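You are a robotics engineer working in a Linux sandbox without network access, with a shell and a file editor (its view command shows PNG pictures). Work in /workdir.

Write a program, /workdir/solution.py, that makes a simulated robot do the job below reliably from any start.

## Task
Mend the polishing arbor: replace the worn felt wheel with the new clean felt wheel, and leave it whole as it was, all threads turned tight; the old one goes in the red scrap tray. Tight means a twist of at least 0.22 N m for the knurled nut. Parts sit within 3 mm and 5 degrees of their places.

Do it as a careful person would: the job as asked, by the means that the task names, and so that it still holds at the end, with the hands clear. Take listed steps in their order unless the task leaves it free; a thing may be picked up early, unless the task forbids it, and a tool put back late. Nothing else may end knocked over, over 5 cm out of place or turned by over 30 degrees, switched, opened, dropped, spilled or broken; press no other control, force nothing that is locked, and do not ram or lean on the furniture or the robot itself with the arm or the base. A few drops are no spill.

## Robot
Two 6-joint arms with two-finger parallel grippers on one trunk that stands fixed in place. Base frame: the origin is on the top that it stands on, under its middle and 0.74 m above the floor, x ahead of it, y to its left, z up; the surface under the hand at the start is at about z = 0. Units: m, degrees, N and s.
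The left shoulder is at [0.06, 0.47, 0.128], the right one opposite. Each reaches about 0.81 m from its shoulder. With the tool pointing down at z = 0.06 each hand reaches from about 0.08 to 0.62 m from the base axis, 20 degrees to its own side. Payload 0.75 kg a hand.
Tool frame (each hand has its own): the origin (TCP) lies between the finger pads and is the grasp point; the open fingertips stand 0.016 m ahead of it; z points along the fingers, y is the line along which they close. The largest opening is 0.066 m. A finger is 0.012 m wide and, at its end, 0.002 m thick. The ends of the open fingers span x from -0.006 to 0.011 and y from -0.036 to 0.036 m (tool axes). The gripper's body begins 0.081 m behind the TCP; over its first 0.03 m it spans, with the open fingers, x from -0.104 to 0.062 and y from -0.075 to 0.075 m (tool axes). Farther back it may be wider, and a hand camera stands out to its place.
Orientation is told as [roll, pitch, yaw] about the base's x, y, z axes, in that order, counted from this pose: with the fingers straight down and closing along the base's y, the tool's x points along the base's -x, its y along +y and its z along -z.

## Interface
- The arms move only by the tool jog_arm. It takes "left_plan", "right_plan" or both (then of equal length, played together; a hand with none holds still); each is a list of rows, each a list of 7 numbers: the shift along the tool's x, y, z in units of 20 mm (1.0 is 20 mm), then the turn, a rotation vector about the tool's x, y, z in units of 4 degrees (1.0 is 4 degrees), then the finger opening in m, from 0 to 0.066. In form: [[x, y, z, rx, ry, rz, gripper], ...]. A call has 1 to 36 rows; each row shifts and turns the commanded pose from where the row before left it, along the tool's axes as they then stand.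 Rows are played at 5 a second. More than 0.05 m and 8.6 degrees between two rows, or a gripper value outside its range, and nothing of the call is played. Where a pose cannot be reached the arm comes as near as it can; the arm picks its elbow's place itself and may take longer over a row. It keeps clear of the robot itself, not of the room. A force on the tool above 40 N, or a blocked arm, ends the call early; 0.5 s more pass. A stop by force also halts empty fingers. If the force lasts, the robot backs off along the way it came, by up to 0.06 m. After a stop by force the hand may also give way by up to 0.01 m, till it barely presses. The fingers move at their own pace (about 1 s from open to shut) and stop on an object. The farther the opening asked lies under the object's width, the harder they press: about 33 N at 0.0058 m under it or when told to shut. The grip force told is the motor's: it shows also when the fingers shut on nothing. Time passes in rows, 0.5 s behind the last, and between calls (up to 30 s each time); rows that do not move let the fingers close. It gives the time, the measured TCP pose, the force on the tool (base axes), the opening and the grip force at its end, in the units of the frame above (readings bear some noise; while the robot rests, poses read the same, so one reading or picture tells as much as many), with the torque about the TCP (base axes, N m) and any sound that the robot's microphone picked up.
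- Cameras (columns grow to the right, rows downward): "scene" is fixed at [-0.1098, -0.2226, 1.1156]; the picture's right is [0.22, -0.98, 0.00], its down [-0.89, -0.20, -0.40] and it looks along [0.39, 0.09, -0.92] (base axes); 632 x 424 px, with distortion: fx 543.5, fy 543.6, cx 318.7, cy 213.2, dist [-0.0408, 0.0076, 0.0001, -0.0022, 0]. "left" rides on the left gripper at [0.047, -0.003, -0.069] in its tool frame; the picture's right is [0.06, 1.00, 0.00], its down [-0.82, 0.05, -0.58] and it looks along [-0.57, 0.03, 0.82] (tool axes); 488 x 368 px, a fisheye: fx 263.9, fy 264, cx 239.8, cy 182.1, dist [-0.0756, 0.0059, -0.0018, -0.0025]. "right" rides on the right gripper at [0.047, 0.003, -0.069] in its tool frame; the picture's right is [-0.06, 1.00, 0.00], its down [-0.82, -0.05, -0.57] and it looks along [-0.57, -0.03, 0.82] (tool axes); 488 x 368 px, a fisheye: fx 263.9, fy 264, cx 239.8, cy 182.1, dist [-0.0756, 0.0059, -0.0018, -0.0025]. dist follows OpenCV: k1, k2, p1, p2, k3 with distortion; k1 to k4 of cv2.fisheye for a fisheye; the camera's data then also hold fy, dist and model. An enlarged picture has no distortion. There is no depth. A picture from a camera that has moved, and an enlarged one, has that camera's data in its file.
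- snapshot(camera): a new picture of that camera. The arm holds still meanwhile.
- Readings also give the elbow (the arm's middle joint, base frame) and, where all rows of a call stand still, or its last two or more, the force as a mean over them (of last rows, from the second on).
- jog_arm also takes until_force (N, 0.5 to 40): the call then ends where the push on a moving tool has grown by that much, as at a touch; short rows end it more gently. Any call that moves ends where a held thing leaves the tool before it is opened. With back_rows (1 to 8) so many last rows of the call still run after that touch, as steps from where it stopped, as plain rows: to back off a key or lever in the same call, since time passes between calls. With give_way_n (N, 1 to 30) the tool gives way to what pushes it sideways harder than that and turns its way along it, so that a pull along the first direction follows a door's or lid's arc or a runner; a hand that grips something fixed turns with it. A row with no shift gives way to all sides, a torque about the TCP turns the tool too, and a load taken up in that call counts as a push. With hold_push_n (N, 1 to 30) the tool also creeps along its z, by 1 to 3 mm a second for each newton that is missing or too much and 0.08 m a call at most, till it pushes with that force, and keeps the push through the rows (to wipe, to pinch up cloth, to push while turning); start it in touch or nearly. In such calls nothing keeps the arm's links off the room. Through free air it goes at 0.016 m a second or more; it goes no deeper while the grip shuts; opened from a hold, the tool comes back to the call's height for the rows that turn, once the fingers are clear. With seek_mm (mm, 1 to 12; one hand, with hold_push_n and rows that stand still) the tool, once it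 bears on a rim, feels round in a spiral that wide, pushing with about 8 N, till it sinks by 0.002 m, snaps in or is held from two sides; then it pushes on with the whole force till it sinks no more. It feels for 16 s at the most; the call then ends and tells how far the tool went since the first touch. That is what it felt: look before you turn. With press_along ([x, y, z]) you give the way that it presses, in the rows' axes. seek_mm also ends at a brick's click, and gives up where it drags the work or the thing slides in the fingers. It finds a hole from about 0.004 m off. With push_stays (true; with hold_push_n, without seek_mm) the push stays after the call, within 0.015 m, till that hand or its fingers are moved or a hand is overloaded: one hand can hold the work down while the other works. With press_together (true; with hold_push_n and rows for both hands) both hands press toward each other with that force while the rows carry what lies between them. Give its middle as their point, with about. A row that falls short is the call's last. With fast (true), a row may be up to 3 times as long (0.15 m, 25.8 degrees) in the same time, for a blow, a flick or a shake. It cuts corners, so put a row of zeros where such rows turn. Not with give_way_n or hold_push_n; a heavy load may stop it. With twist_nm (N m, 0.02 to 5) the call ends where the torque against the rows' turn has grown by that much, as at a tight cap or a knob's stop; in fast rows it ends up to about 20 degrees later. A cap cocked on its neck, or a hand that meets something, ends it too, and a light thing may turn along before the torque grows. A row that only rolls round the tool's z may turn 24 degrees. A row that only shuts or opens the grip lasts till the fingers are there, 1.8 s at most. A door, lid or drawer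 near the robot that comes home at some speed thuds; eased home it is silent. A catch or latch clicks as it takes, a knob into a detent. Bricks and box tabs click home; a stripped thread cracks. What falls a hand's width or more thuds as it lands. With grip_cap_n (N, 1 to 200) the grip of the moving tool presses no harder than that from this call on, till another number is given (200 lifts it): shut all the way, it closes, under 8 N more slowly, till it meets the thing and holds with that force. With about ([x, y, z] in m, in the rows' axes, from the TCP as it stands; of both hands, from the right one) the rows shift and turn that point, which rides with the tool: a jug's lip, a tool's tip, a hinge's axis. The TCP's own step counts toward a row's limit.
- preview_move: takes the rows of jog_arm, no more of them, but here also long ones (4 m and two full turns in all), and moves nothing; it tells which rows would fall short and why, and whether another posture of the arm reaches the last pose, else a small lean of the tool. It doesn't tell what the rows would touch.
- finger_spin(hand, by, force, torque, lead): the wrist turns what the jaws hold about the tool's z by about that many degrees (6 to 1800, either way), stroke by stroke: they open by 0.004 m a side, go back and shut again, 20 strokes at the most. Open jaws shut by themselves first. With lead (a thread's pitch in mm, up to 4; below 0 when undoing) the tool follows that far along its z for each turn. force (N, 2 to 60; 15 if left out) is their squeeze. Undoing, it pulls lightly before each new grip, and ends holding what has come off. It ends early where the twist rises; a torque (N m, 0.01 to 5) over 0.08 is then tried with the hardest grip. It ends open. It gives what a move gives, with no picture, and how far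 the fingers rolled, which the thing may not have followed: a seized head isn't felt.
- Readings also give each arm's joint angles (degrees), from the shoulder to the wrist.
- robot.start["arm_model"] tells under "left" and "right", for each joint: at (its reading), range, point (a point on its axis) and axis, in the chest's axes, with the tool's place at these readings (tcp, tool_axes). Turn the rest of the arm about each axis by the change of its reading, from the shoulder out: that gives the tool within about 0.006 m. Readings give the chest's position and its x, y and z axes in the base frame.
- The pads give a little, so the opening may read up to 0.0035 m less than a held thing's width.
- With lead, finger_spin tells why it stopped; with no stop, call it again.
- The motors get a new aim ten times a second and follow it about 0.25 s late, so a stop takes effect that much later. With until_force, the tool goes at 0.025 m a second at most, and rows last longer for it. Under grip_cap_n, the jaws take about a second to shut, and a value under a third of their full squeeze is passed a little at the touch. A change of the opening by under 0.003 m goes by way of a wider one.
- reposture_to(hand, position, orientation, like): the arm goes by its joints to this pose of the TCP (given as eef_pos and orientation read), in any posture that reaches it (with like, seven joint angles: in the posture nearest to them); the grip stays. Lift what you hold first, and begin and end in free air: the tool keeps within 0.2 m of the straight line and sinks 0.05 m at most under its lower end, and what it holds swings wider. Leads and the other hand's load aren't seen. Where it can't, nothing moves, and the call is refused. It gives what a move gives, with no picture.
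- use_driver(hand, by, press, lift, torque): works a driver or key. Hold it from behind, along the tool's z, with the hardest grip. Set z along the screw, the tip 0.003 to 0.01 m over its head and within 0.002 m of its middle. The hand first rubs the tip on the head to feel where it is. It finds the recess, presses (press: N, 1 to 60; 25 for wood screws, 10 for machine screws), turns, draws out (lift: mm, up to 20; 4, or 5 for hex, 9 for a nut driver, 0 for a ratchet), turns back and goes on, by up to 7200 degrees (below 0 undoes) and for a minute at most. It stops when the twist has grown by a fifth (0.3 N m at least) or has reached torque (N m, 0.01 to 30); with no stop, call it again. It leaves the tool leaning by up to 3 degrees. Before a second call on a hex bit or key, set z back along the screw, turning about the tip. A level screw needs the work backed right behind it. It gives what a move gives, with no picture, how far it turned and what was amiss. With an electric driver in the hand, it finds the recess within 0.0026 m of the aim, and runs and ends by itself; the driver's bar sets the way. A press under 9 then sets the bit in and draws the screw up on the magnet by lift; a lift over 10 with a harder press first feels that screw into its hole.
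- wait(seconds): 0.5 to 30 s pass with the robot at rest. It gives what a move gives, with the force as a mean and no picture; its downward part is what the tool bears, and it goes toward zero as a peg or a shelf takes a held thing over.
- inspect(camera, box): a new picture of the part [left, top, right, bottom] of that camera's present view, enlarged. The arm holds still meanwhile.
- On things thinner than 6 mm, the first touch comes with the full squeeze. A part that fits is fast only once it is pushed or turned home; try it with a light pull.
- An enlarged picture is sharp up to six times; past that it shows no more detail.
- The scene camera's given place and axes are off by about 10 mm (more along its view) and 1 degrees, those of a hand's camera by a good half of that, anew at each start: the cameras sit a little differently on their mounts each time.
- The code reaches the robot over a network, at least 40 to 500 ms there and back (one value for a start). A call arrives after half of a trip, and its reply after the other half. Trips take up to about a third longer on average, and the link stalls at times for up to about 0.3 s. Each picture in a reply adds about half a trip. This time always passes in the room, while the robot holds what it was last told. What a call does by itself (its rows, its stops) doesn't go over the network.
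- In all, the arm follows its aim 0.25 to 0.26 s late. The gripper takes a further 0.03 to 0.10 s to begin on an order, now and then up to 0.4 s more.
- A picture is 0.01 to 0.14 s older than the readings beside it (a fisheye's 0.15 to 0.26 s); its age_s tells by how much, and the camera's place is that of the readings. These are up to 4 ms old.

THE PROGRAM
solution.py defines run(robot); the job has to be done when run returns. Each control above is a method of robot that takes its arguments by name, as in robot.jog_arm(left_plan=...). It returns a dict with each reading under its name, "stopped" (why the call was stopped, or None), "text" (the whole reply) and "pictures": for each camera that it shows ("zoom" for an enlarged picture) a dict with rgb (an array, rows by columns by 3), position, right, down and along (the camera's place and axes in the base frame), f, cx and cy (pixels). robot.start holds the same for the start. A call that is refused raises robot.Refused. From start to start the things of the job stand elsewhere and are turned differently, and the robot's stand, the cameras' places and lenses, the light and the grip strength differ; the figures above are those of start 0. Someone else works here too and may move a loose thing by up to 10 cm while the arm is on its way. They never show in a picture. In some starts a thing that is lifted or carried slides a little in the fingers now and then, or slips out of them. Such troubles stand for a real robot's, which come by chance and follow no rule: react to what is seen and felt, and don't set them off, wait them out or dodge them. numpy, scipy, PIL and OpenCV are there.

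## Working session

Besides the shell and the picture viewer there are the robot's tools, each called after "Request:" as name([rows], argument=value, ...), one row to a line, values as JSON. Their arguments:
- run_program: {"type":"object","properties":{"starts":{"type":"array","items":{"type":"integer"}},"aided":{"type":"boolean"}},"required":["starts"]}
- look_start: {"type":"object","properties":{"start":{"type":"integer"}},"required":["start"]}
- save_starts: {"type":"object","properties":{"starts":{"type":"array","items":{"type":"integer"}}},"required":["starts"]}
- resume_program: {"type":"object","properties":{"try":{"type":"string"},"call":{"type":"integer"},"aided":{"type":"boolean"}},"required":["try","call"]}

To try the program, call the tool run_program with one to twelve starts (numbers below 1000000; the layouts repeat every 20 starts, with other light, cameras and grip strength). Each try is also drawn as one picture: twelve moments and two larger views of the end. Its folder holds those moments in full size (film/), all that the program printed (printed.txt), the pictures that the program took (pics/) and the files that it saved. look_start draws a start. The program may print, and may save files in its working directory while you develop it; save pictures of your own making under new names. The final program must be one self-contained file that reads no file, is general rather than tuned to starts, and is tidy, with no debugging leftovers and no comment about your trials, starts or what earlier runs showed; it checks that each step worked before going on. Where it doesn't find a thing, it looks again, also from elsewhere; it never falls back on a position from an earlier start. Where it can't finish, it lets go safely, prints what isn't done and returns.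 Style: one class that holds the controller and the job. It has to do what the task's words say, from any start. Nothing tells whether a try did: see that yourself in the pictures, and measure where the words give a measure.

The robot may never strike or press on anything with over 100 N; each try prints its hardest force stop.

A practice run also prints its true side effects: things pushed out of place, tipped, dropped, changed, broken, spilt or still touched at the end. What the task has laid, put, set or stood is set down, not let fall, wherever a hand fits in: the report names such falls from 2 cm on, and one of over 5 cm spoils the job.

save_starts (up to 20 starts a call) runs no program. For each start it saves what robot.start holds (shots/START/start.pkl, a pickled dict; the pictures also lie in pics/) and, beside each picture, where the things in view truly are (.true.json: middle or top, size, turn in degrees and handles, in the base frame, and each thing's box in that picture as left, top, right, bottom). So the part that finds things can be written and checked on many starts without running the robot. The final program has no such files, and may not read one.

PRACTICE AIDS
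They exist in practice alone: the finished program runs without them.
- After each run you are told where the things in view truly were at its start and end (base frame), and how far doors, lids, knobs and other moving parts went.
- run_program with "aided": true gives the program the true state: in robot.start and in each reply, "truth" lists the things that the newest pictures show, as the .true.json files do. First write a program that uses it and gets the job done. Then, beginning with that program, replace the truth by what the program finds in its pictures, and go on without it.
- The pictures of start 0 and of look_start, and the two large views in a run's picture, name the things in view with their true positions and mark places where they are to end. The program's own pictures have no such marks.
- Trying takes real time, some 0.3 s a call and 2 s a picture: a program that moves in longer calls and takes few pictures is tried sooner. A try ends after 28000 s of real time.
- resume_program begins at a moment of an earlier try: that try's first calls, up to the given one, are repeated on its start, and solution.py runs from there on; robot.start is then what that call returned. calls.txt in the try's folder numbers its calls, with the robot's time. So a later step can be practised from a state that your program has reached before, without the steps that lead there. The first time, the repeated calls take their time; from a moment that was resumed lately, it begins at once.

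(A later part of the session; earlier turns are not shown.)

Request:
run_program(starts=[342,345,355,365,375,379,362,366,371,376], aided=true)

```text
start 342: the program ran to its end; ended at 689 s after 470 calls; force stops 0; side effects: felt nut was dropped, not set down; picture: runs/052_start342/film.png
truly, at the start (base frame, m): clean felt wheel middle [0.218, 0.199, 0.022], turned -32.0 degrees; knurled nut middle [0.305, -0.03, 0.126], turned -90.0 degrees; worn felt wheel middle [0.305, -0.03, 0.095], turned -90.0 degrees; felt scrap top [0.31, -0.26, 0.004], turned -93.0 degrees; red scrap tray middle [0.31, -0.26, 0.015], turned -93.0 degrees; leaflet middle [0.578, -0.105, 0.133], turned -83.0 degrees
truly, at the end (base frame, m): clean felt wheel middle [0.305, -0.03, 0.095], turned -92.0 degrees; knurled nut middle [0.305, -0.03, 0.126], turned 25.0 degrees; worn felt wheel middle [0.311, -0.257, 0.026], turned -110.0 degrees; felt scrap top [0.311, -0.259, 0.004], turned -93.0 degrees; red scrap tray middle [0.311, -0.259, 0.015], turned -93.0 degrees; leaflet middle [0.578, -0.105, 0.133], turned -83.0 degrees
INJECT nut at [-17. -17. 190.] tilt 0
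Setback: dropped on purpose.
INJECT nut at [-192. -172.  190.] tilt 10
Setback: dropped on purpose.
INJECT nut at [-302. -179.  190.] tilt 25
Setback: dropped on purpose.
Done: the clean wheel is on, its nut is tight, and the worn wheel is in the tray.

start 345: the program ran to its end; ended at 802 s after 575 calls; force stops 0; side effects: felt nut on the floor; felt nut was dropped, not set down; picture: runs/052_start345/film.png
truly, at the start (base frame, m): clean felt wheel middle [0.23, 0.154, 0.022], turned -129.0 degrees; knurled nut middle [0.205, -0.03, 0.126], turned -90.0 degrees; worn felt wheel middle [0.205, -0.03, 0.095], turned -90.0 degrees; felt scrap top [0.21, -0.26, 0.004], turned -93.0 degrees; leaflet middle [0.46, 0.096, 0.133], turned -80.0 degrees; red scrap tray middle [0.21, -0.26, 0.015], turned -93.0 degrees
truly, at the end (base frame, m): clean felt wheel middle [0.205, -0.03, 0.095], turned -90.0 degrees; knurled nut middle [-1.557, 0.576, -0.719], turned 2.0 degrees; worn felt wheel middle [0.21, -0.258, 0.026], turned -106.0 degrees; felt scrap top [0.21, -0.26, 0.004], turned -93.0 degrees; red scrap tray middle [0.21, -0.26, 0.015], turned -93.0 degrees; leaflet middle [0.46, 0.096, 0.133], turned -80.0 degrees
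INJECT nut at [-28. -35. 190.] tilt 10
Setback: dropped on purpose.
INJECT nut at [-141. -150.  190.] tilt 0
Setback: dropped on purpose.
INJECT nut at [  1.   1. 190.] tilt 25
Setback: dropped on purpose.
Setback: the nut has to be taken another way.
Stopped: the nut is nowhere to be seen. Not done: put on the nut and tighten it.

start 355: the program ran to its end; ended at 746 s after 503 calls; force stops 0; side effects: felt nut was dropped, not set down; picture: runs/052_start355/film.png
truly, at the start (base frame, m): clean felt wheel middle [0.106, 0.134, 0.022], turned -170.0 degrees; knurled nut middle [0.205, -0.03, 0.126], turned -90.0 degrees; worn felt wheel middle [0.205, -0.03, 0.095], turned -90.0 degrees; felt scrap top [0.21, -0.26, 0.004], turned -93.0 degrees; red scrap tray middle [0.21, -0.26, 0.015], turned -93.0 degrees; leaflet middle [0.482, 0.013, 0.133], turned -99.0 degrees
truly, at the end (base frame, m): clean felt wheel middle [0.205, -0.03, 0.095], turned -90.0 degrees; knurled nut middle [0.205, -0.03, 0.126], turned 40.0 degrees; worn felt wheel middle [0.225, -0.312, 0.026], turned -119.0 degrees; felt scrap top [0.219, -0.304, 0.004], turned -89.0 degrees; red scrap tray middle [0.219, -0.304, 0.015], turned -89.0 degrees
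INJECT nut at [-68. -70. 190.] tilt 25
Setback: dropped on purpose.
INJECT nut at [ -36. -129.  190.] tilt 25
Setback: dropped on purpose.
INJECT nut at [ -74. -170.  190.] tilt 25
Setback: dropped on purpose.
Done: the clean wheel is on, its nut is tight, and the worn wheel is in the tray.

start 365: the program ran to its end; ended at 822 s after 518 calls; force stops 0; side effects: felt nut was dropped, not set down; picture: runs/052_start365/film.png
truly, at the start (base frame, m): clean felt wheel middle [0.23, 0.154, 0.022], turned -129.0 degrees; knurled nut middle [0.205, -0.03, 0.126], turned -90.0 degrees; worn felt wheel middle [0.205, -0.03, 0.095], turned -90.0 degrees; felt scrap top [0.21, -0.26, 0.004], turned -93.0 degrees; leaflet middle [0.46, 0.096, 0.133], turned -80.0 degrees; red scrap tray middle [0.21, -0.26, 0.015], turned -93.0 degrees
truly, at the end (base frame, m): clean felt wheel middle [0.205, -0.03, 0.095], turned -90.0 degrees; knurled nut middle [0.205, -0.03, 0.126], turned -147.0 degrees; worn felt wheel middle [0.209, -0.259, 0.026], turned -107.0 degrees; felt scrap top [0.21, -0.26, 0.004], turned -93.0 degrees; red scrap tray middle [0.21, -0.26, 0.015], turned -93.0 degrees; leaflet middle [0.46, 0.096, 0.133], turned -80.0 degrees
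INJECT nut at [-13. -15. 190.] tilt 25
Setback: dropped on purpose.
INJECT nut at [ -47. -103.  190.] tilt 10
Setback: dropped on purpose.
INJECT nut at [-110.  -91.  190.] tilt 0
Setback: dropped on purpose.
Done: the clean wheel is on, its nut is tight, and the worn wheel is in the tray.

start 375: the program ran to its end; ended at 987 s after 626 calls; force stops 0; side effects: felt nut was dropped, not set down; picture: runs/052_start375/film.png
truly, at the start (base frame, m): clean felt wheel middle [0.106, 0.134, 0.022], turned -170.0 degrees; knurled nut middle [0.205, -0.03, 0.126], turned -90.0 degrees; worn felt wheel middle [0.205, -0.03, 0.095], turned -90.0 degrees; felt scrap top [0.21, -0.26, 0.004], turned -93.0 degrees; red scrap tray middle [0.21, -0.26, 0.015], turned -93.0 degrees; leaflet middle [0.482, 0.013, 0.133], turned -99.0 degrees
truly, at the end (base frame, m): clean felt wheel middle [0.205, -0.03, 0.095], turned -90.0 degrees; knurled nut middle [0.205, -0.03, 0.126], turned 125.0 degrees; worn felt wheel middle [0.211, -0.261, 0.026], turned -110.0 degrees; felt scrap top [0.21, -0.26, 0.004], turned -93.0 degrees; red scrap tray middle [0.21, -0.26, 0.015], turned -93.0 degrees
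INJECT nut at [-36. -38. 190.] tilt 25
Setback: dropped on purpose.
Setback: the hand was stopped on its way.
INJECT nut at [-141. -136.  190.] tilt 0
Setback: dropped on purpose.
INJECT nut at [-36. -33. 190.] tilt 25
Setback: dropped on purpose.
Done: the clean wheel is on, its nut is tight, and the worn wheel is in the tray.

start 379: the program ran to its end; ended at 684 s after 468 calls; force stops 0; side effects: felt nut was dropped, not set down; picture: runs/052_start379/film.png
truly, at the start (base frame, m): clean felt wheel middle [0.161, 0.236, 0.022], turned 43.0 degrees; knurled nut middle [0.205, 0.02, 0.126], turned -90.0 degrees; worn felt wheel middle [0.205, 0.02, 0.095], turned -90.0 degrees; felt scrap top [0.21, -0.21, 0.004], turned -93.0 degrees; leaflet middle [0.458, 0.117, 0.133], turned -78.0 degrees; red scrap tray middle [0.21, -0.21, 0.015], turned -93.0 degrees
truly, at the end (base frame, m): clean felt wheel middle [0.205, 0.02, 0.095], turned 90.0 degrees; knurled nut middle [0.205, 0.02, 0.126], turned -102.0 degrees; worn felt wheel middle [0.211, -0.209, 0.026], turned -102.0 degrees; felt scrap top [0.21, -0.21, 0.004], turned -93.0 degrees; red scrap tray middle [0.21, -0.21, 0.015], turned -93.0 degrees; leaflet middle [0.458, 0.117, 0.133], turned -78.0 degrees
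INJECT nut at [-163.  132.  190.] tilt 10
Setback: dropped on purpose.
INJECT nut at [-165.  105.  190.] tilt 0
Setback: dropped on purpose.
Setback: the fingers did not shut on the nut.
INJECT nut at [-166.  137.  190.] tilt 0
Setback: dropped on purpose.
Setback: the nut does not sit square in the fingers.
Done: the clean wheel is on, its nut is tight, and the worn wheel is in the tray.

start 362: the program ran to its end; ended at 1105 s after 659 calls; force stops 0; side effects: felt nut was dropped, not set down; picture: runs/052_start362/film.png
truly, at the start (base frame, m): clean felt wheel middle [0.218, 0.199, 0.022], turned -32.0 degrees; knurled nut middle [0.305, -0.03, 0.126], turned -90.0 degrees; worn felt wheel middle [0.305, -0.03, 0.095], turned -90.0 degrees; felt scrap top [0.31, -0.26, 0.004], turned -93.0 degrees; red scrap tray middle [0.31, -0.26, 0.015], turned -93.0 degrees; leaflet middle [0.578, -0.105, 0.133], turned -83.0 degrees
truly, at the end (base frame, m): clean felt wheel middle [0.305, -0.03, 0.095], turned -91.0 degrees; knurled nut middle [0.305, -0.03, 0.126], turned -118.0 degrees; worn felt wheel middle [0.312, -0.256, 0.026], turned -110.0 degrees; felt scrap top [0.312, -0.259, 0.004], turned -93.0 degrees; red scrap tray middle [0.312, -0.259, 0.015], turned -93.0 degrees; leaflet middle [0.578, -0.105, 0.133], turned -83.0 degrees
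INJECT nut at [-80. -74. 190.] tilt 10
Setback: dropped on purpose.
INJECT nut at [-185. -136.  190.] tilt 25
Setback: dropped on purpose.
Setback: the clean wheel slipped out of the fingers.
Setback: the nut is upside down.
INJECT nut at [-268. -190.  190.] tilt 25
Setback: dropped on purpose.
Setback: the nut does not sit square in the fingers.
Done: the clean wheel is on, its nut is tight, and the worn wheel is in the tray.

start 366: the program ran to its end; ended at 581 s after 340 calls; force stops 0; side effects: felt nut on the floor; picture: runs/052_start366/film.png
truly, at the start (base frame, m): clean felt wheel middle [0.35, 0.181, 0.022], turned 0.0 degrees; knurled nut middle [0.255, -0.03, 0.126], turned -90.0 degrees; worn felt wheel middle [0.255, -0.03, 0.095], turned -90.0 degrees; felt scrap top [0.26, -0.26, 0.004], turned -93.0 degrees; red scrap tray middle [0.26, -0.26, 0.015], turned -93.0 degrees; leaflet middle [0.542, 0.009, 0.133], turned -98.0 degrees
truly, at the end (base frame, m): clean felt wheel middle [0.35, 0.181, 0.022], turned 0.0 degrees; knurled nut middle [-0.097, -0.578, -0.731], turned -72.0 degrees; worn felt wheel middle [0.255, -0.03, 0.095], turned -90.0 degrees; felt scrap top [0.26, -0.26, 0.004], turned -93.0 degrees; red scrap tray middle [0.26, -0.26, 0.015], turned -93.0 degrees
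INJECT nut at [-173. -177.  190.] tilt 25
Setback: dropped on purpose.
Stopped: the nut is nowhere to be seen. Not done: take off the nut; put the worn wheel in the tray; mount the clean wheel; put on the nut and tighten it.
While clearing the hands: the nut is nowhere to be seen.

start 371: the program ran to its end; ended at 664 s after 430 calls; force stops 0; side effects: felt nut was dropped, not set down; picture: runs/052_start371/film.png
truly, at the start (base frame, m): clean felt wheel middle [0.185, 0.279, 0.022], turned 171.0 degrees; knurled nut middle [0.205, 0.07, 0.126], turned -90.0 degrees; worn felt wheel middle [0.205, 0.07, 0.095], turned -90.0 degrees; felt scrap top [0.21, -0.16, 0.004], turned -93.0 degrees; leaflet middle [0.487, 0.118, 0.133], turned -93.0 degrees
truly, at the end (base frame, m): clean felt wheel middle [0.205, 0.07, 0.095], turned 89.0 degrees; knurled nut middle [0.205, 0.07, 0.126], turned 50.0 degrees; worn felt wheel middle [0.212, -0.158, 0.026], turned -101.0 degrees; felt scrap top [0.211, -0.158, 0.004], turned -93.0 degrees; red scrap tray middle [0.211, -0.158, 0.015], turned -93.0 degrees; leaflet middle [0.487, 0.118, 0.133], turned -93.0 degrees
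INJECT nut at [-92.  63. 190.] tilt 0
Setback: dropped on purpose.
Setback: the nut has to be taken another way.
INJECT nut at [-98.  63. 190.] tilt 10
Setback: dropped on purpose.
INJECT nut at [-152.   77.  190.] tilt 0
Setback: dropped on purpose.
Done: the clean wheel is on, its nut is tight, and the worn wheel is in the tray.

start 376: the program ran to its end; ended at 775 s after 397 calls; force stops 0; side effects: felt nut was dropped, not set down; picture: runs/052_start376/film.png
truly, at the start (base frame, m): clean felt wheel middle [0.396, 0.079, 0.022], turned 167.0 degrees; knurled nut middle [0.305, -0.03, 0.126], turned -90.0 degrees; worn felt wheel middle [0.305, -0.03, 0.095], turned -90.0 degrees; felt scrap top [0.31, -0.26, 0.004], turned -93.0 degrees; red scrap tray middle [0.31, -0.26, 0.015], turned -93.0 degrees; leaflet middle [0.595, -0.131, 0.133], turned -93.0 degrees
truly, at the end (base frame, m): clean felt wheel middle [0.305, -0.03, 0.095], turned -91.0 degrees; knurled nut middle [0.269, -0.212, 0.013], turned -121.0 degrees; worn felt wheel middle [0.318, -0.262, 0.026], turned -108.0 degrees; felt scrap top [0.316, -0.264, 0.004], turned -90.0 degrees; red scrap tray middle [0.316, -0.264, 0.015], turned -90.0 degrees; leaflet middle [0.595, -0.131, 0.133], turned -93.0 degrees
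INJECT nut at [-160. -155.  190.] tilt 25
Setback: dropped on purpose.
Setback: the worn wheel slipped out of the fingers.
INJECT nut at [  1.  -0. 190.] tilt 25
Setback: dropped on purpose.
INJECT nut at [ -50. -140.  190.] tilt 25
Setback: dropped on purpose.
Setback: the hand was stopped on its way.
Setback: the nut has to be taken another way.
Stopped: row 7 steps farther than a row can; nothing moved. Not done: put on the nut and tighten it.
While clearing the hands: row 25 steps farther than a row can; nothing moved.
```

```bash
cd /workdir; ls; ls dev | head -100; wc -l dev/p*.py; cat dev/p2_ctrl.py
```

```text
__pycache__
dev
dev_good1
dev_good2
dev_good3
dev_good4
dev_old1
good_v1.py
mos.py
pics
runs
shots
solution.py
start0
X1.pkl
ba.pkl
ba.py
col.py
dbg.py
e1.py
e10.py
e11.py
e12.py
e13.py
e14.py
e15.py
e16.py
e2.py
e20.py
e21.py
e21c.py
e22.py
e3.py
e4.py
e5.py
e6.py
e7.py
e8.py
e9.py
ed.py
final.sh
flip.py
flipcases.pkl
he.py
lib0.py
mk.sh
mountstat.py
nutcases.pkl
off.sh
p1_head.py
p2_ctrl.py
p3_job.py
t1.py
t2.py
t20.py
t21.py
t30.py
t31.py
t32.pkl
t32.py
t33.pkl
t33.py
t34.py
t35.py
t36.py
t37.py
t38.py
t39.py
t40.py
t41.py
t42.py
t43.py
t44.py
t45.py
t46.py
t47.py
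t48.py
t50.py
t51.py
t52.py
t60.py
vis0.py
  470 dev/p1_head.py
  245 dev/p2_ctrl.py
  706 dev/p3_job.py
 1421 total
class ArborJob:
    """Drives both arms and carries out the repair."""

    def __init__(self, robot):
        self.robot = robot
        self.now = robot.start
        self.at_rest = True
        self.lenses = {name: {k: v for k, v in picture.items() if k != "rgb"}
                       | {"size": picture["rgb"].shape[1::-1]}
                       for name, picture in robot.start["pictures"].items()}
        self.woods = {}               # the bench's colour as each camera sees it
        self.scene = self.camera_pose(self.lenses["scene"])
        self.places = {}              # the poses of the things that are not in a hand
        self.stack = {"nut": NUT_SEAT, "worn wheel": FLANGE_TOP}  # what is on the spindle, how high
        self.seat = None              # a wheel's pose on the flange, with its holes on the pins
        self.upturned = False         # whether the nut last showed its underside
        self.bench = None             # a picture of the whole bench
        self.knocks = 0               # how often a hand has met something on its way
        self.arms = {}
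        for hand in HANDS:
            model = robot.start["arm_model"][hand]
            chest = np.array(robot.start["chest position"])
            self.arms[hand] = SimpleNamespace(
                zero=rad(model["at"])[JOINTS], limits=rad(model["range"])[JOINTS],
                points=np.array(model["point"])[JOINTS] + chest,
                axes=np.array(model["axis"])[JOINTS],
                tool=pose(model["tcp"] + chest,
                          Rotation.from_matrix(np.transpose(model["tool_axes"])).as_matrix()),
                mount=inv(self.reading(hand)) @ self.camera_pose(self.lenses[hand]),
                command=self.reading(hand), opening=OPEN,
                load=None,            # the thing that it is handling
                held=None,            # that thing's pose in the tool's frame, while it is gripped
                sag=np.zeros(6),      # by how much each joint's command has to lead it at rest
                error=np.zeros(6))    # from the tool's pose as read to its pose as seen

    # ------------------------------------------------------------ readings and the arm's model

    def reading(self, hand):
        angles = Rotation.from_euler("xyz", self.now[hand + "_orientation"], degrees=True)
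        return pose(self.now[hand + "_eef_pos"], angles.as_matrix() @ DOWN)

    def tool(self, hand):
        """The tool's pose, corrected by what the hand's camera last saw."""
        return nudged(self.reading(hand), self.arms[hand].error)

    def joints(self, hand):
        return rad(self.now[hand + "_joint angles"])[JOINTS]

    def gap(self, hand):
        return self.now[hand + "_finger_gap"]

    def push(self, hand):
        """The upward force on the tool."""
        return self.now[hand + "_contact_force"][2]

    def twist(self, hand):
        """The torque that resists a clockwise turn of the tool."""
        return -self.reading(hand)[:3, 2] @ self.now[hand + "_wrist_torque"]

    def stretch(self, hand, T):
        """How far the wrist is from the shoulder with the tool at this pose."""
        return norm(apply(T, [0, 0, -0.2]) - self.arms[hand].points[1])

    def bearing(self, hand, position):
        """The direction and the level distance from the hand's shoulder."""
        x, y = (position - self.arms[hand].points[1])[:2]
        return np.arctan2(y, x), np.hypot(x, y)

    def forward(self, hand, joints):
        """The tool's pose and Jacobian at these joint angles."""
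        arm, T, axes, points = self.arms[hand], np.eye(4), [], []
        for axis, point, angle in zip(arm.axes, arm.points, joints - arm.zero):
            axes.append(T[:3, :3] @ axis)
            points.append(apply(T, point))
            R = cv2.Rodrigues(axis * angle)[0]
            T = T @ pose(point - R @ point, R)
        T = T @ arm.tool
        return T, np.c_[np.cross(axes, T[:3, 3] - points), axes].T

    def inverse(self, hand, goal, joints):
        """Joint angles for a pose, found from nearby ones, and the Jacobian there."""
        for _ in range(20):
            T, J = self.forward(hand, joints)
            step = np.linalg.solve(J.T @ J + 1e-6 * np.eye(6), J.T @ difference(goal, T))
            joints = joints + step / max(1, norm(step) / 0.3)
            if norm(step) < 1e-4:
                break
        return joints, J

    def friction(self, hand):
        """How far each joint's command must lead it, beyond its sag, before it moves."""
        reach = self.bearing(hand, self.reading(hand)[:3, 3])[1]
        return rad([0.1, 1.4 * reach, 0.22, 0.15, 0.12, 0.15])

    # ------------------------------------------------------------ motion

    def path(self, hand, start, goal, count):
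        """Poses on a line, eased at the ends, turning the way the wrist can.

        The line bends round the shoulder, lest the elbow swing out behind it.
        """
        ends, shoulder = [], self.arms[hand].points[1, :2]
        for T in (start, goal):
            axes = T[:3, :3] @ DOWN
            heading, distance = self.bearing(hand, T[:3, 3])
            yaw = heading + wrap(yaw_of(axes) - heading)
            ends.append(np.r_[T[:3, 3], yaw, turn_vector(yawed(-yaw) @ axes), min(distance, 0.3)])
        span = ends[1] - ends[0]
        count = int(max(count, np.ceil(1.4 * norm(span[3:7]) / rad(7.5))))
        t = np.arange(1, count + 1) / count
        between = ends[0] + np.outer(t - 0.4 * np.sin(2 * np.pi * t) / (2 * np.pi), span)
        out = between[:, :2] - shoulder
        between[:, :2] = shoulder + out * np.maximum(1, between[:, 7] / norm(out, axis=1))[:, None]
        return [pose(x[:3], yawed(x[3]) @ turn(x[4:7]) @ DOWN) for x in between]

    def play(self, hand, commands, **options):
        """Send commanded poses as rows.  Returns why the arm stopped early, if it did."""
        arm, stopped = self.arms[hand], None
        for first in range(0, len(commands), 36):
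            rows = []
            for T in commands[first:first + 36]:
                step = inv(arm.command) @ T
                rows.append([*map(float, step[:3, 3] / 0.02),
                             *map(float, turn_vector(step[:3, :3]) / rad(4)), arm.opening])
                arm.command = T
            self.now, self.at_rest = self.robot.jog_arm(**{hand + "_plan": rows}, **options), False
            if self.now["stopped"]:
                arm.command, stopped = self.reading(hand), self.now["stopped"]
                break
            if "out of reach" in self.now["text"]:  # the rows end there, and the arm holds its pose
                lead = self.forward(hand, self.joints(hand))[1] @ arm.sag
                arm.command, stopped = nudged(self.reading(hand), lead), "out of reach"
                break
        if arm.held is not None and abs(self.gap(hand) - THINGS[arm.load].width) > 0.005:
            arm.held = None
            raise Setback(f"the {arm.load} slipped out of the fingers")
        return stopped

    def move(self, hand, goal, speed=0.12, free=True, **options):
        """Go to a pose, each joint's command leading it by its sag and friction.

        Returns why it stopped early, if it did.  A free move is one that should touch nothing.
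        """
        arm, start = self.arms[hand], self.reading(hand)
        goal = nudged(goal, -arm.error)
        joints = self.inverse(hand, start, self.joints(hand))[0]
        band, commands = self.friction(hand), []
        path = self.path(hand, start, goal, max(1, np.ceil(5 * norm(difference(goal, start)[:3]) / speed)))
        for T in path:
            ahead, J = self.inverse(hand, T, joints)
            side = np.clip((ahead - joints) * len(path) / rad(0.08), -1, 1)
            commands.append(nudged(T, J @ (arm.sag + side * band)))
            joints = ahead
        lag = norm((commands[0] - arm.command)[:3, 3])
        commands[:0] = self.path(hand, arm.command, commands[0], 1 + lag // 0.035)[:-1]
        stopped = self.play(hand, commands + commands[-1:] * (len(path) > 3), **options)
        if free and self.push(hand) > TOUCH:
            return "touch"
        if free and not stopped and self.stretch(hand, goal) < REACH + 0.04:
            short = np.linalg.solve(J.T @ J + 1e-4 * np.eye(6), J.T @ difference(goal, self.reading(hand)))
            arm.sag += 0.6 * np.clip(short, -0.03, 0.03)
        return stopped

    def settle(self, hand, goal, within=0.0005, speed=0.06, tries=8):
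        """Move, and correct until the readings are at the pose."""
        for _ in range(tries):
            stopped = self.move(hand, goal, speed)
            miss = difference(goal, self.tool(hand))
            if stopped or (norm(miss[:2]) < within and abs(miss[2]) < 2 * within
                           and norm(miss[3:]) < 20 * within):
                return stopped
        return None

    def grip(self, hand, opening, **options):
        self.arms[hand].opening = float(opening)
        self.play(hand, [self.arms[hand].command] * 3, **options)
        return self.gap(hand)

    # ------------------------------------------------------------ cameras

    @staticmethod
    def camera_pose(lens):
        axes = np.column_stack([lens["right"], lens["down"], lens["along"]])
        return pose(lens["position"], Rotation.from_matrix(axes).as_matrix())

    def eye(self, name):
        return self.tool(name) @ self.arms[name].mount if name in HANDS else self.scene

    def fingers(self, hand, length=1.0):
        """Both fingers' outlines in the tool's frame."""
        outline = FINGER.copy()
        outline[[0, 4]] += (FINGER[[0, 4]] - FINGER[[1, 3]]) * (length - 1)
        outline[:, 1] += self.gap(hand) / 2
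        return [outline[::-1], outline * [1, -1, 1]]

    def look(self, name, points=None):
        """An undistorted picture, enlarged to hold the given points."""
        if not self.at_rest:  # pictures lag behind the readings
            self.now, self.at_rest = self.robot.wait(seconds=0.5), True
        lens, camera = self.lenses[name], self.eye(name)
        size = np.array(lens["size"])
        box = np.array([0, 0, *size]) if name == "scene" else np.r_[0.14, 0, 0.86, 0.75] * [*size, *size]
        if points is not None:
            p = apply(inv(camera), points)
            off_axis = norm(p[:, :2], axis=1) + 1e-9
            angle = np.arctan2(off_axis, p[:, 2])
            radius = (angle * (1 + lens["dist"][0] * angle ** 2) if lens["model"] == "fisheye"
                      else np.tan(np.minimum(angle, 1.2)))
            pixels = p[:, :2] * (lens["f"] * radius / off_axis)[:, None] + [lens["cx"], lens["cy"]]
            low = np.clip(pixels.min(axis=0) - 10, box[:2], box[2:] - 60)
            box = np.r_[low, np.clip(pixels.max(axis=0) + 10, low + 60, box[2:])]
        picture = self.robot.inspect(camera=name, box=[int(x) for x in box])["pictures"]["zoom"]
        image = cv2.GaussianBlur(picture["rgb"].astype(np.float32), (0, 0), 0.8)
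        view = SimpleNamespace(name=name, image=image, glare=image.max(axis=2) > GLARE, camera=camera,
                               f=picture["f"], centre=np.array([picture["cx"], picture["cy"]]))
        view.hidden = cover(view, [apply(self.tool(name), finger) for finger in self.fingers(name, 2.6)]
                            if name in HANDS else [], 4)
        if name not in self.woods:
            self.woods[name] = np.median(image[showing(view, BENCH)], axis=0)
        wood = colours(balanced(image, self.woods[name]))["wood"] & ~view.glare
        if wood.mean() > 0.15:
            self.woods[name] = np.median(image[wood], axis=0)
        view.image = balanced(image, self.woods[name])
        return prepare(view)

    def calibrate(self, hand):
        """Find how the camera really sits on the hand, from the open fingers in its picture."""
        around = np.vstack([*self.fingers(hand, 1.3), [0.02, 0, TIP]])
        view = self.look(hand, apply(self.tool(hand), around))
        view.hidden[:] = False
        arm, tool = self.arms[hand], self.tool(hand)
        shape = [Outline("finger", points, (-0.6, -0.6, -0.3)) for points in self.fingers(hand)]
        shifts = (0, 0, 0), (0.006, 0, 0), (-0.006, 0, 0), (0, 0.006, 0), (0, -0.006, 0)
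        best = best_of(fit(view, shape, tool @ pose(shift), 30, (0.01, 0.01, 0.01)) for shift in shifts)
        if best.score > 0.7:
            arm.mount = inv(best.pose) @ view.camera
        return best.score > 0.7

    def anchor(self, name, seen, known):
        """Correct a camera's pose so that a thing it has seen is where it is known to be."""
        if name in HANDS:
            self.arms[name].error = difference(known @ inv(seen) @ self.tool(name), self.reading(name))
        else:
            self.scene = known @ inv(seen) @ self.scene
```

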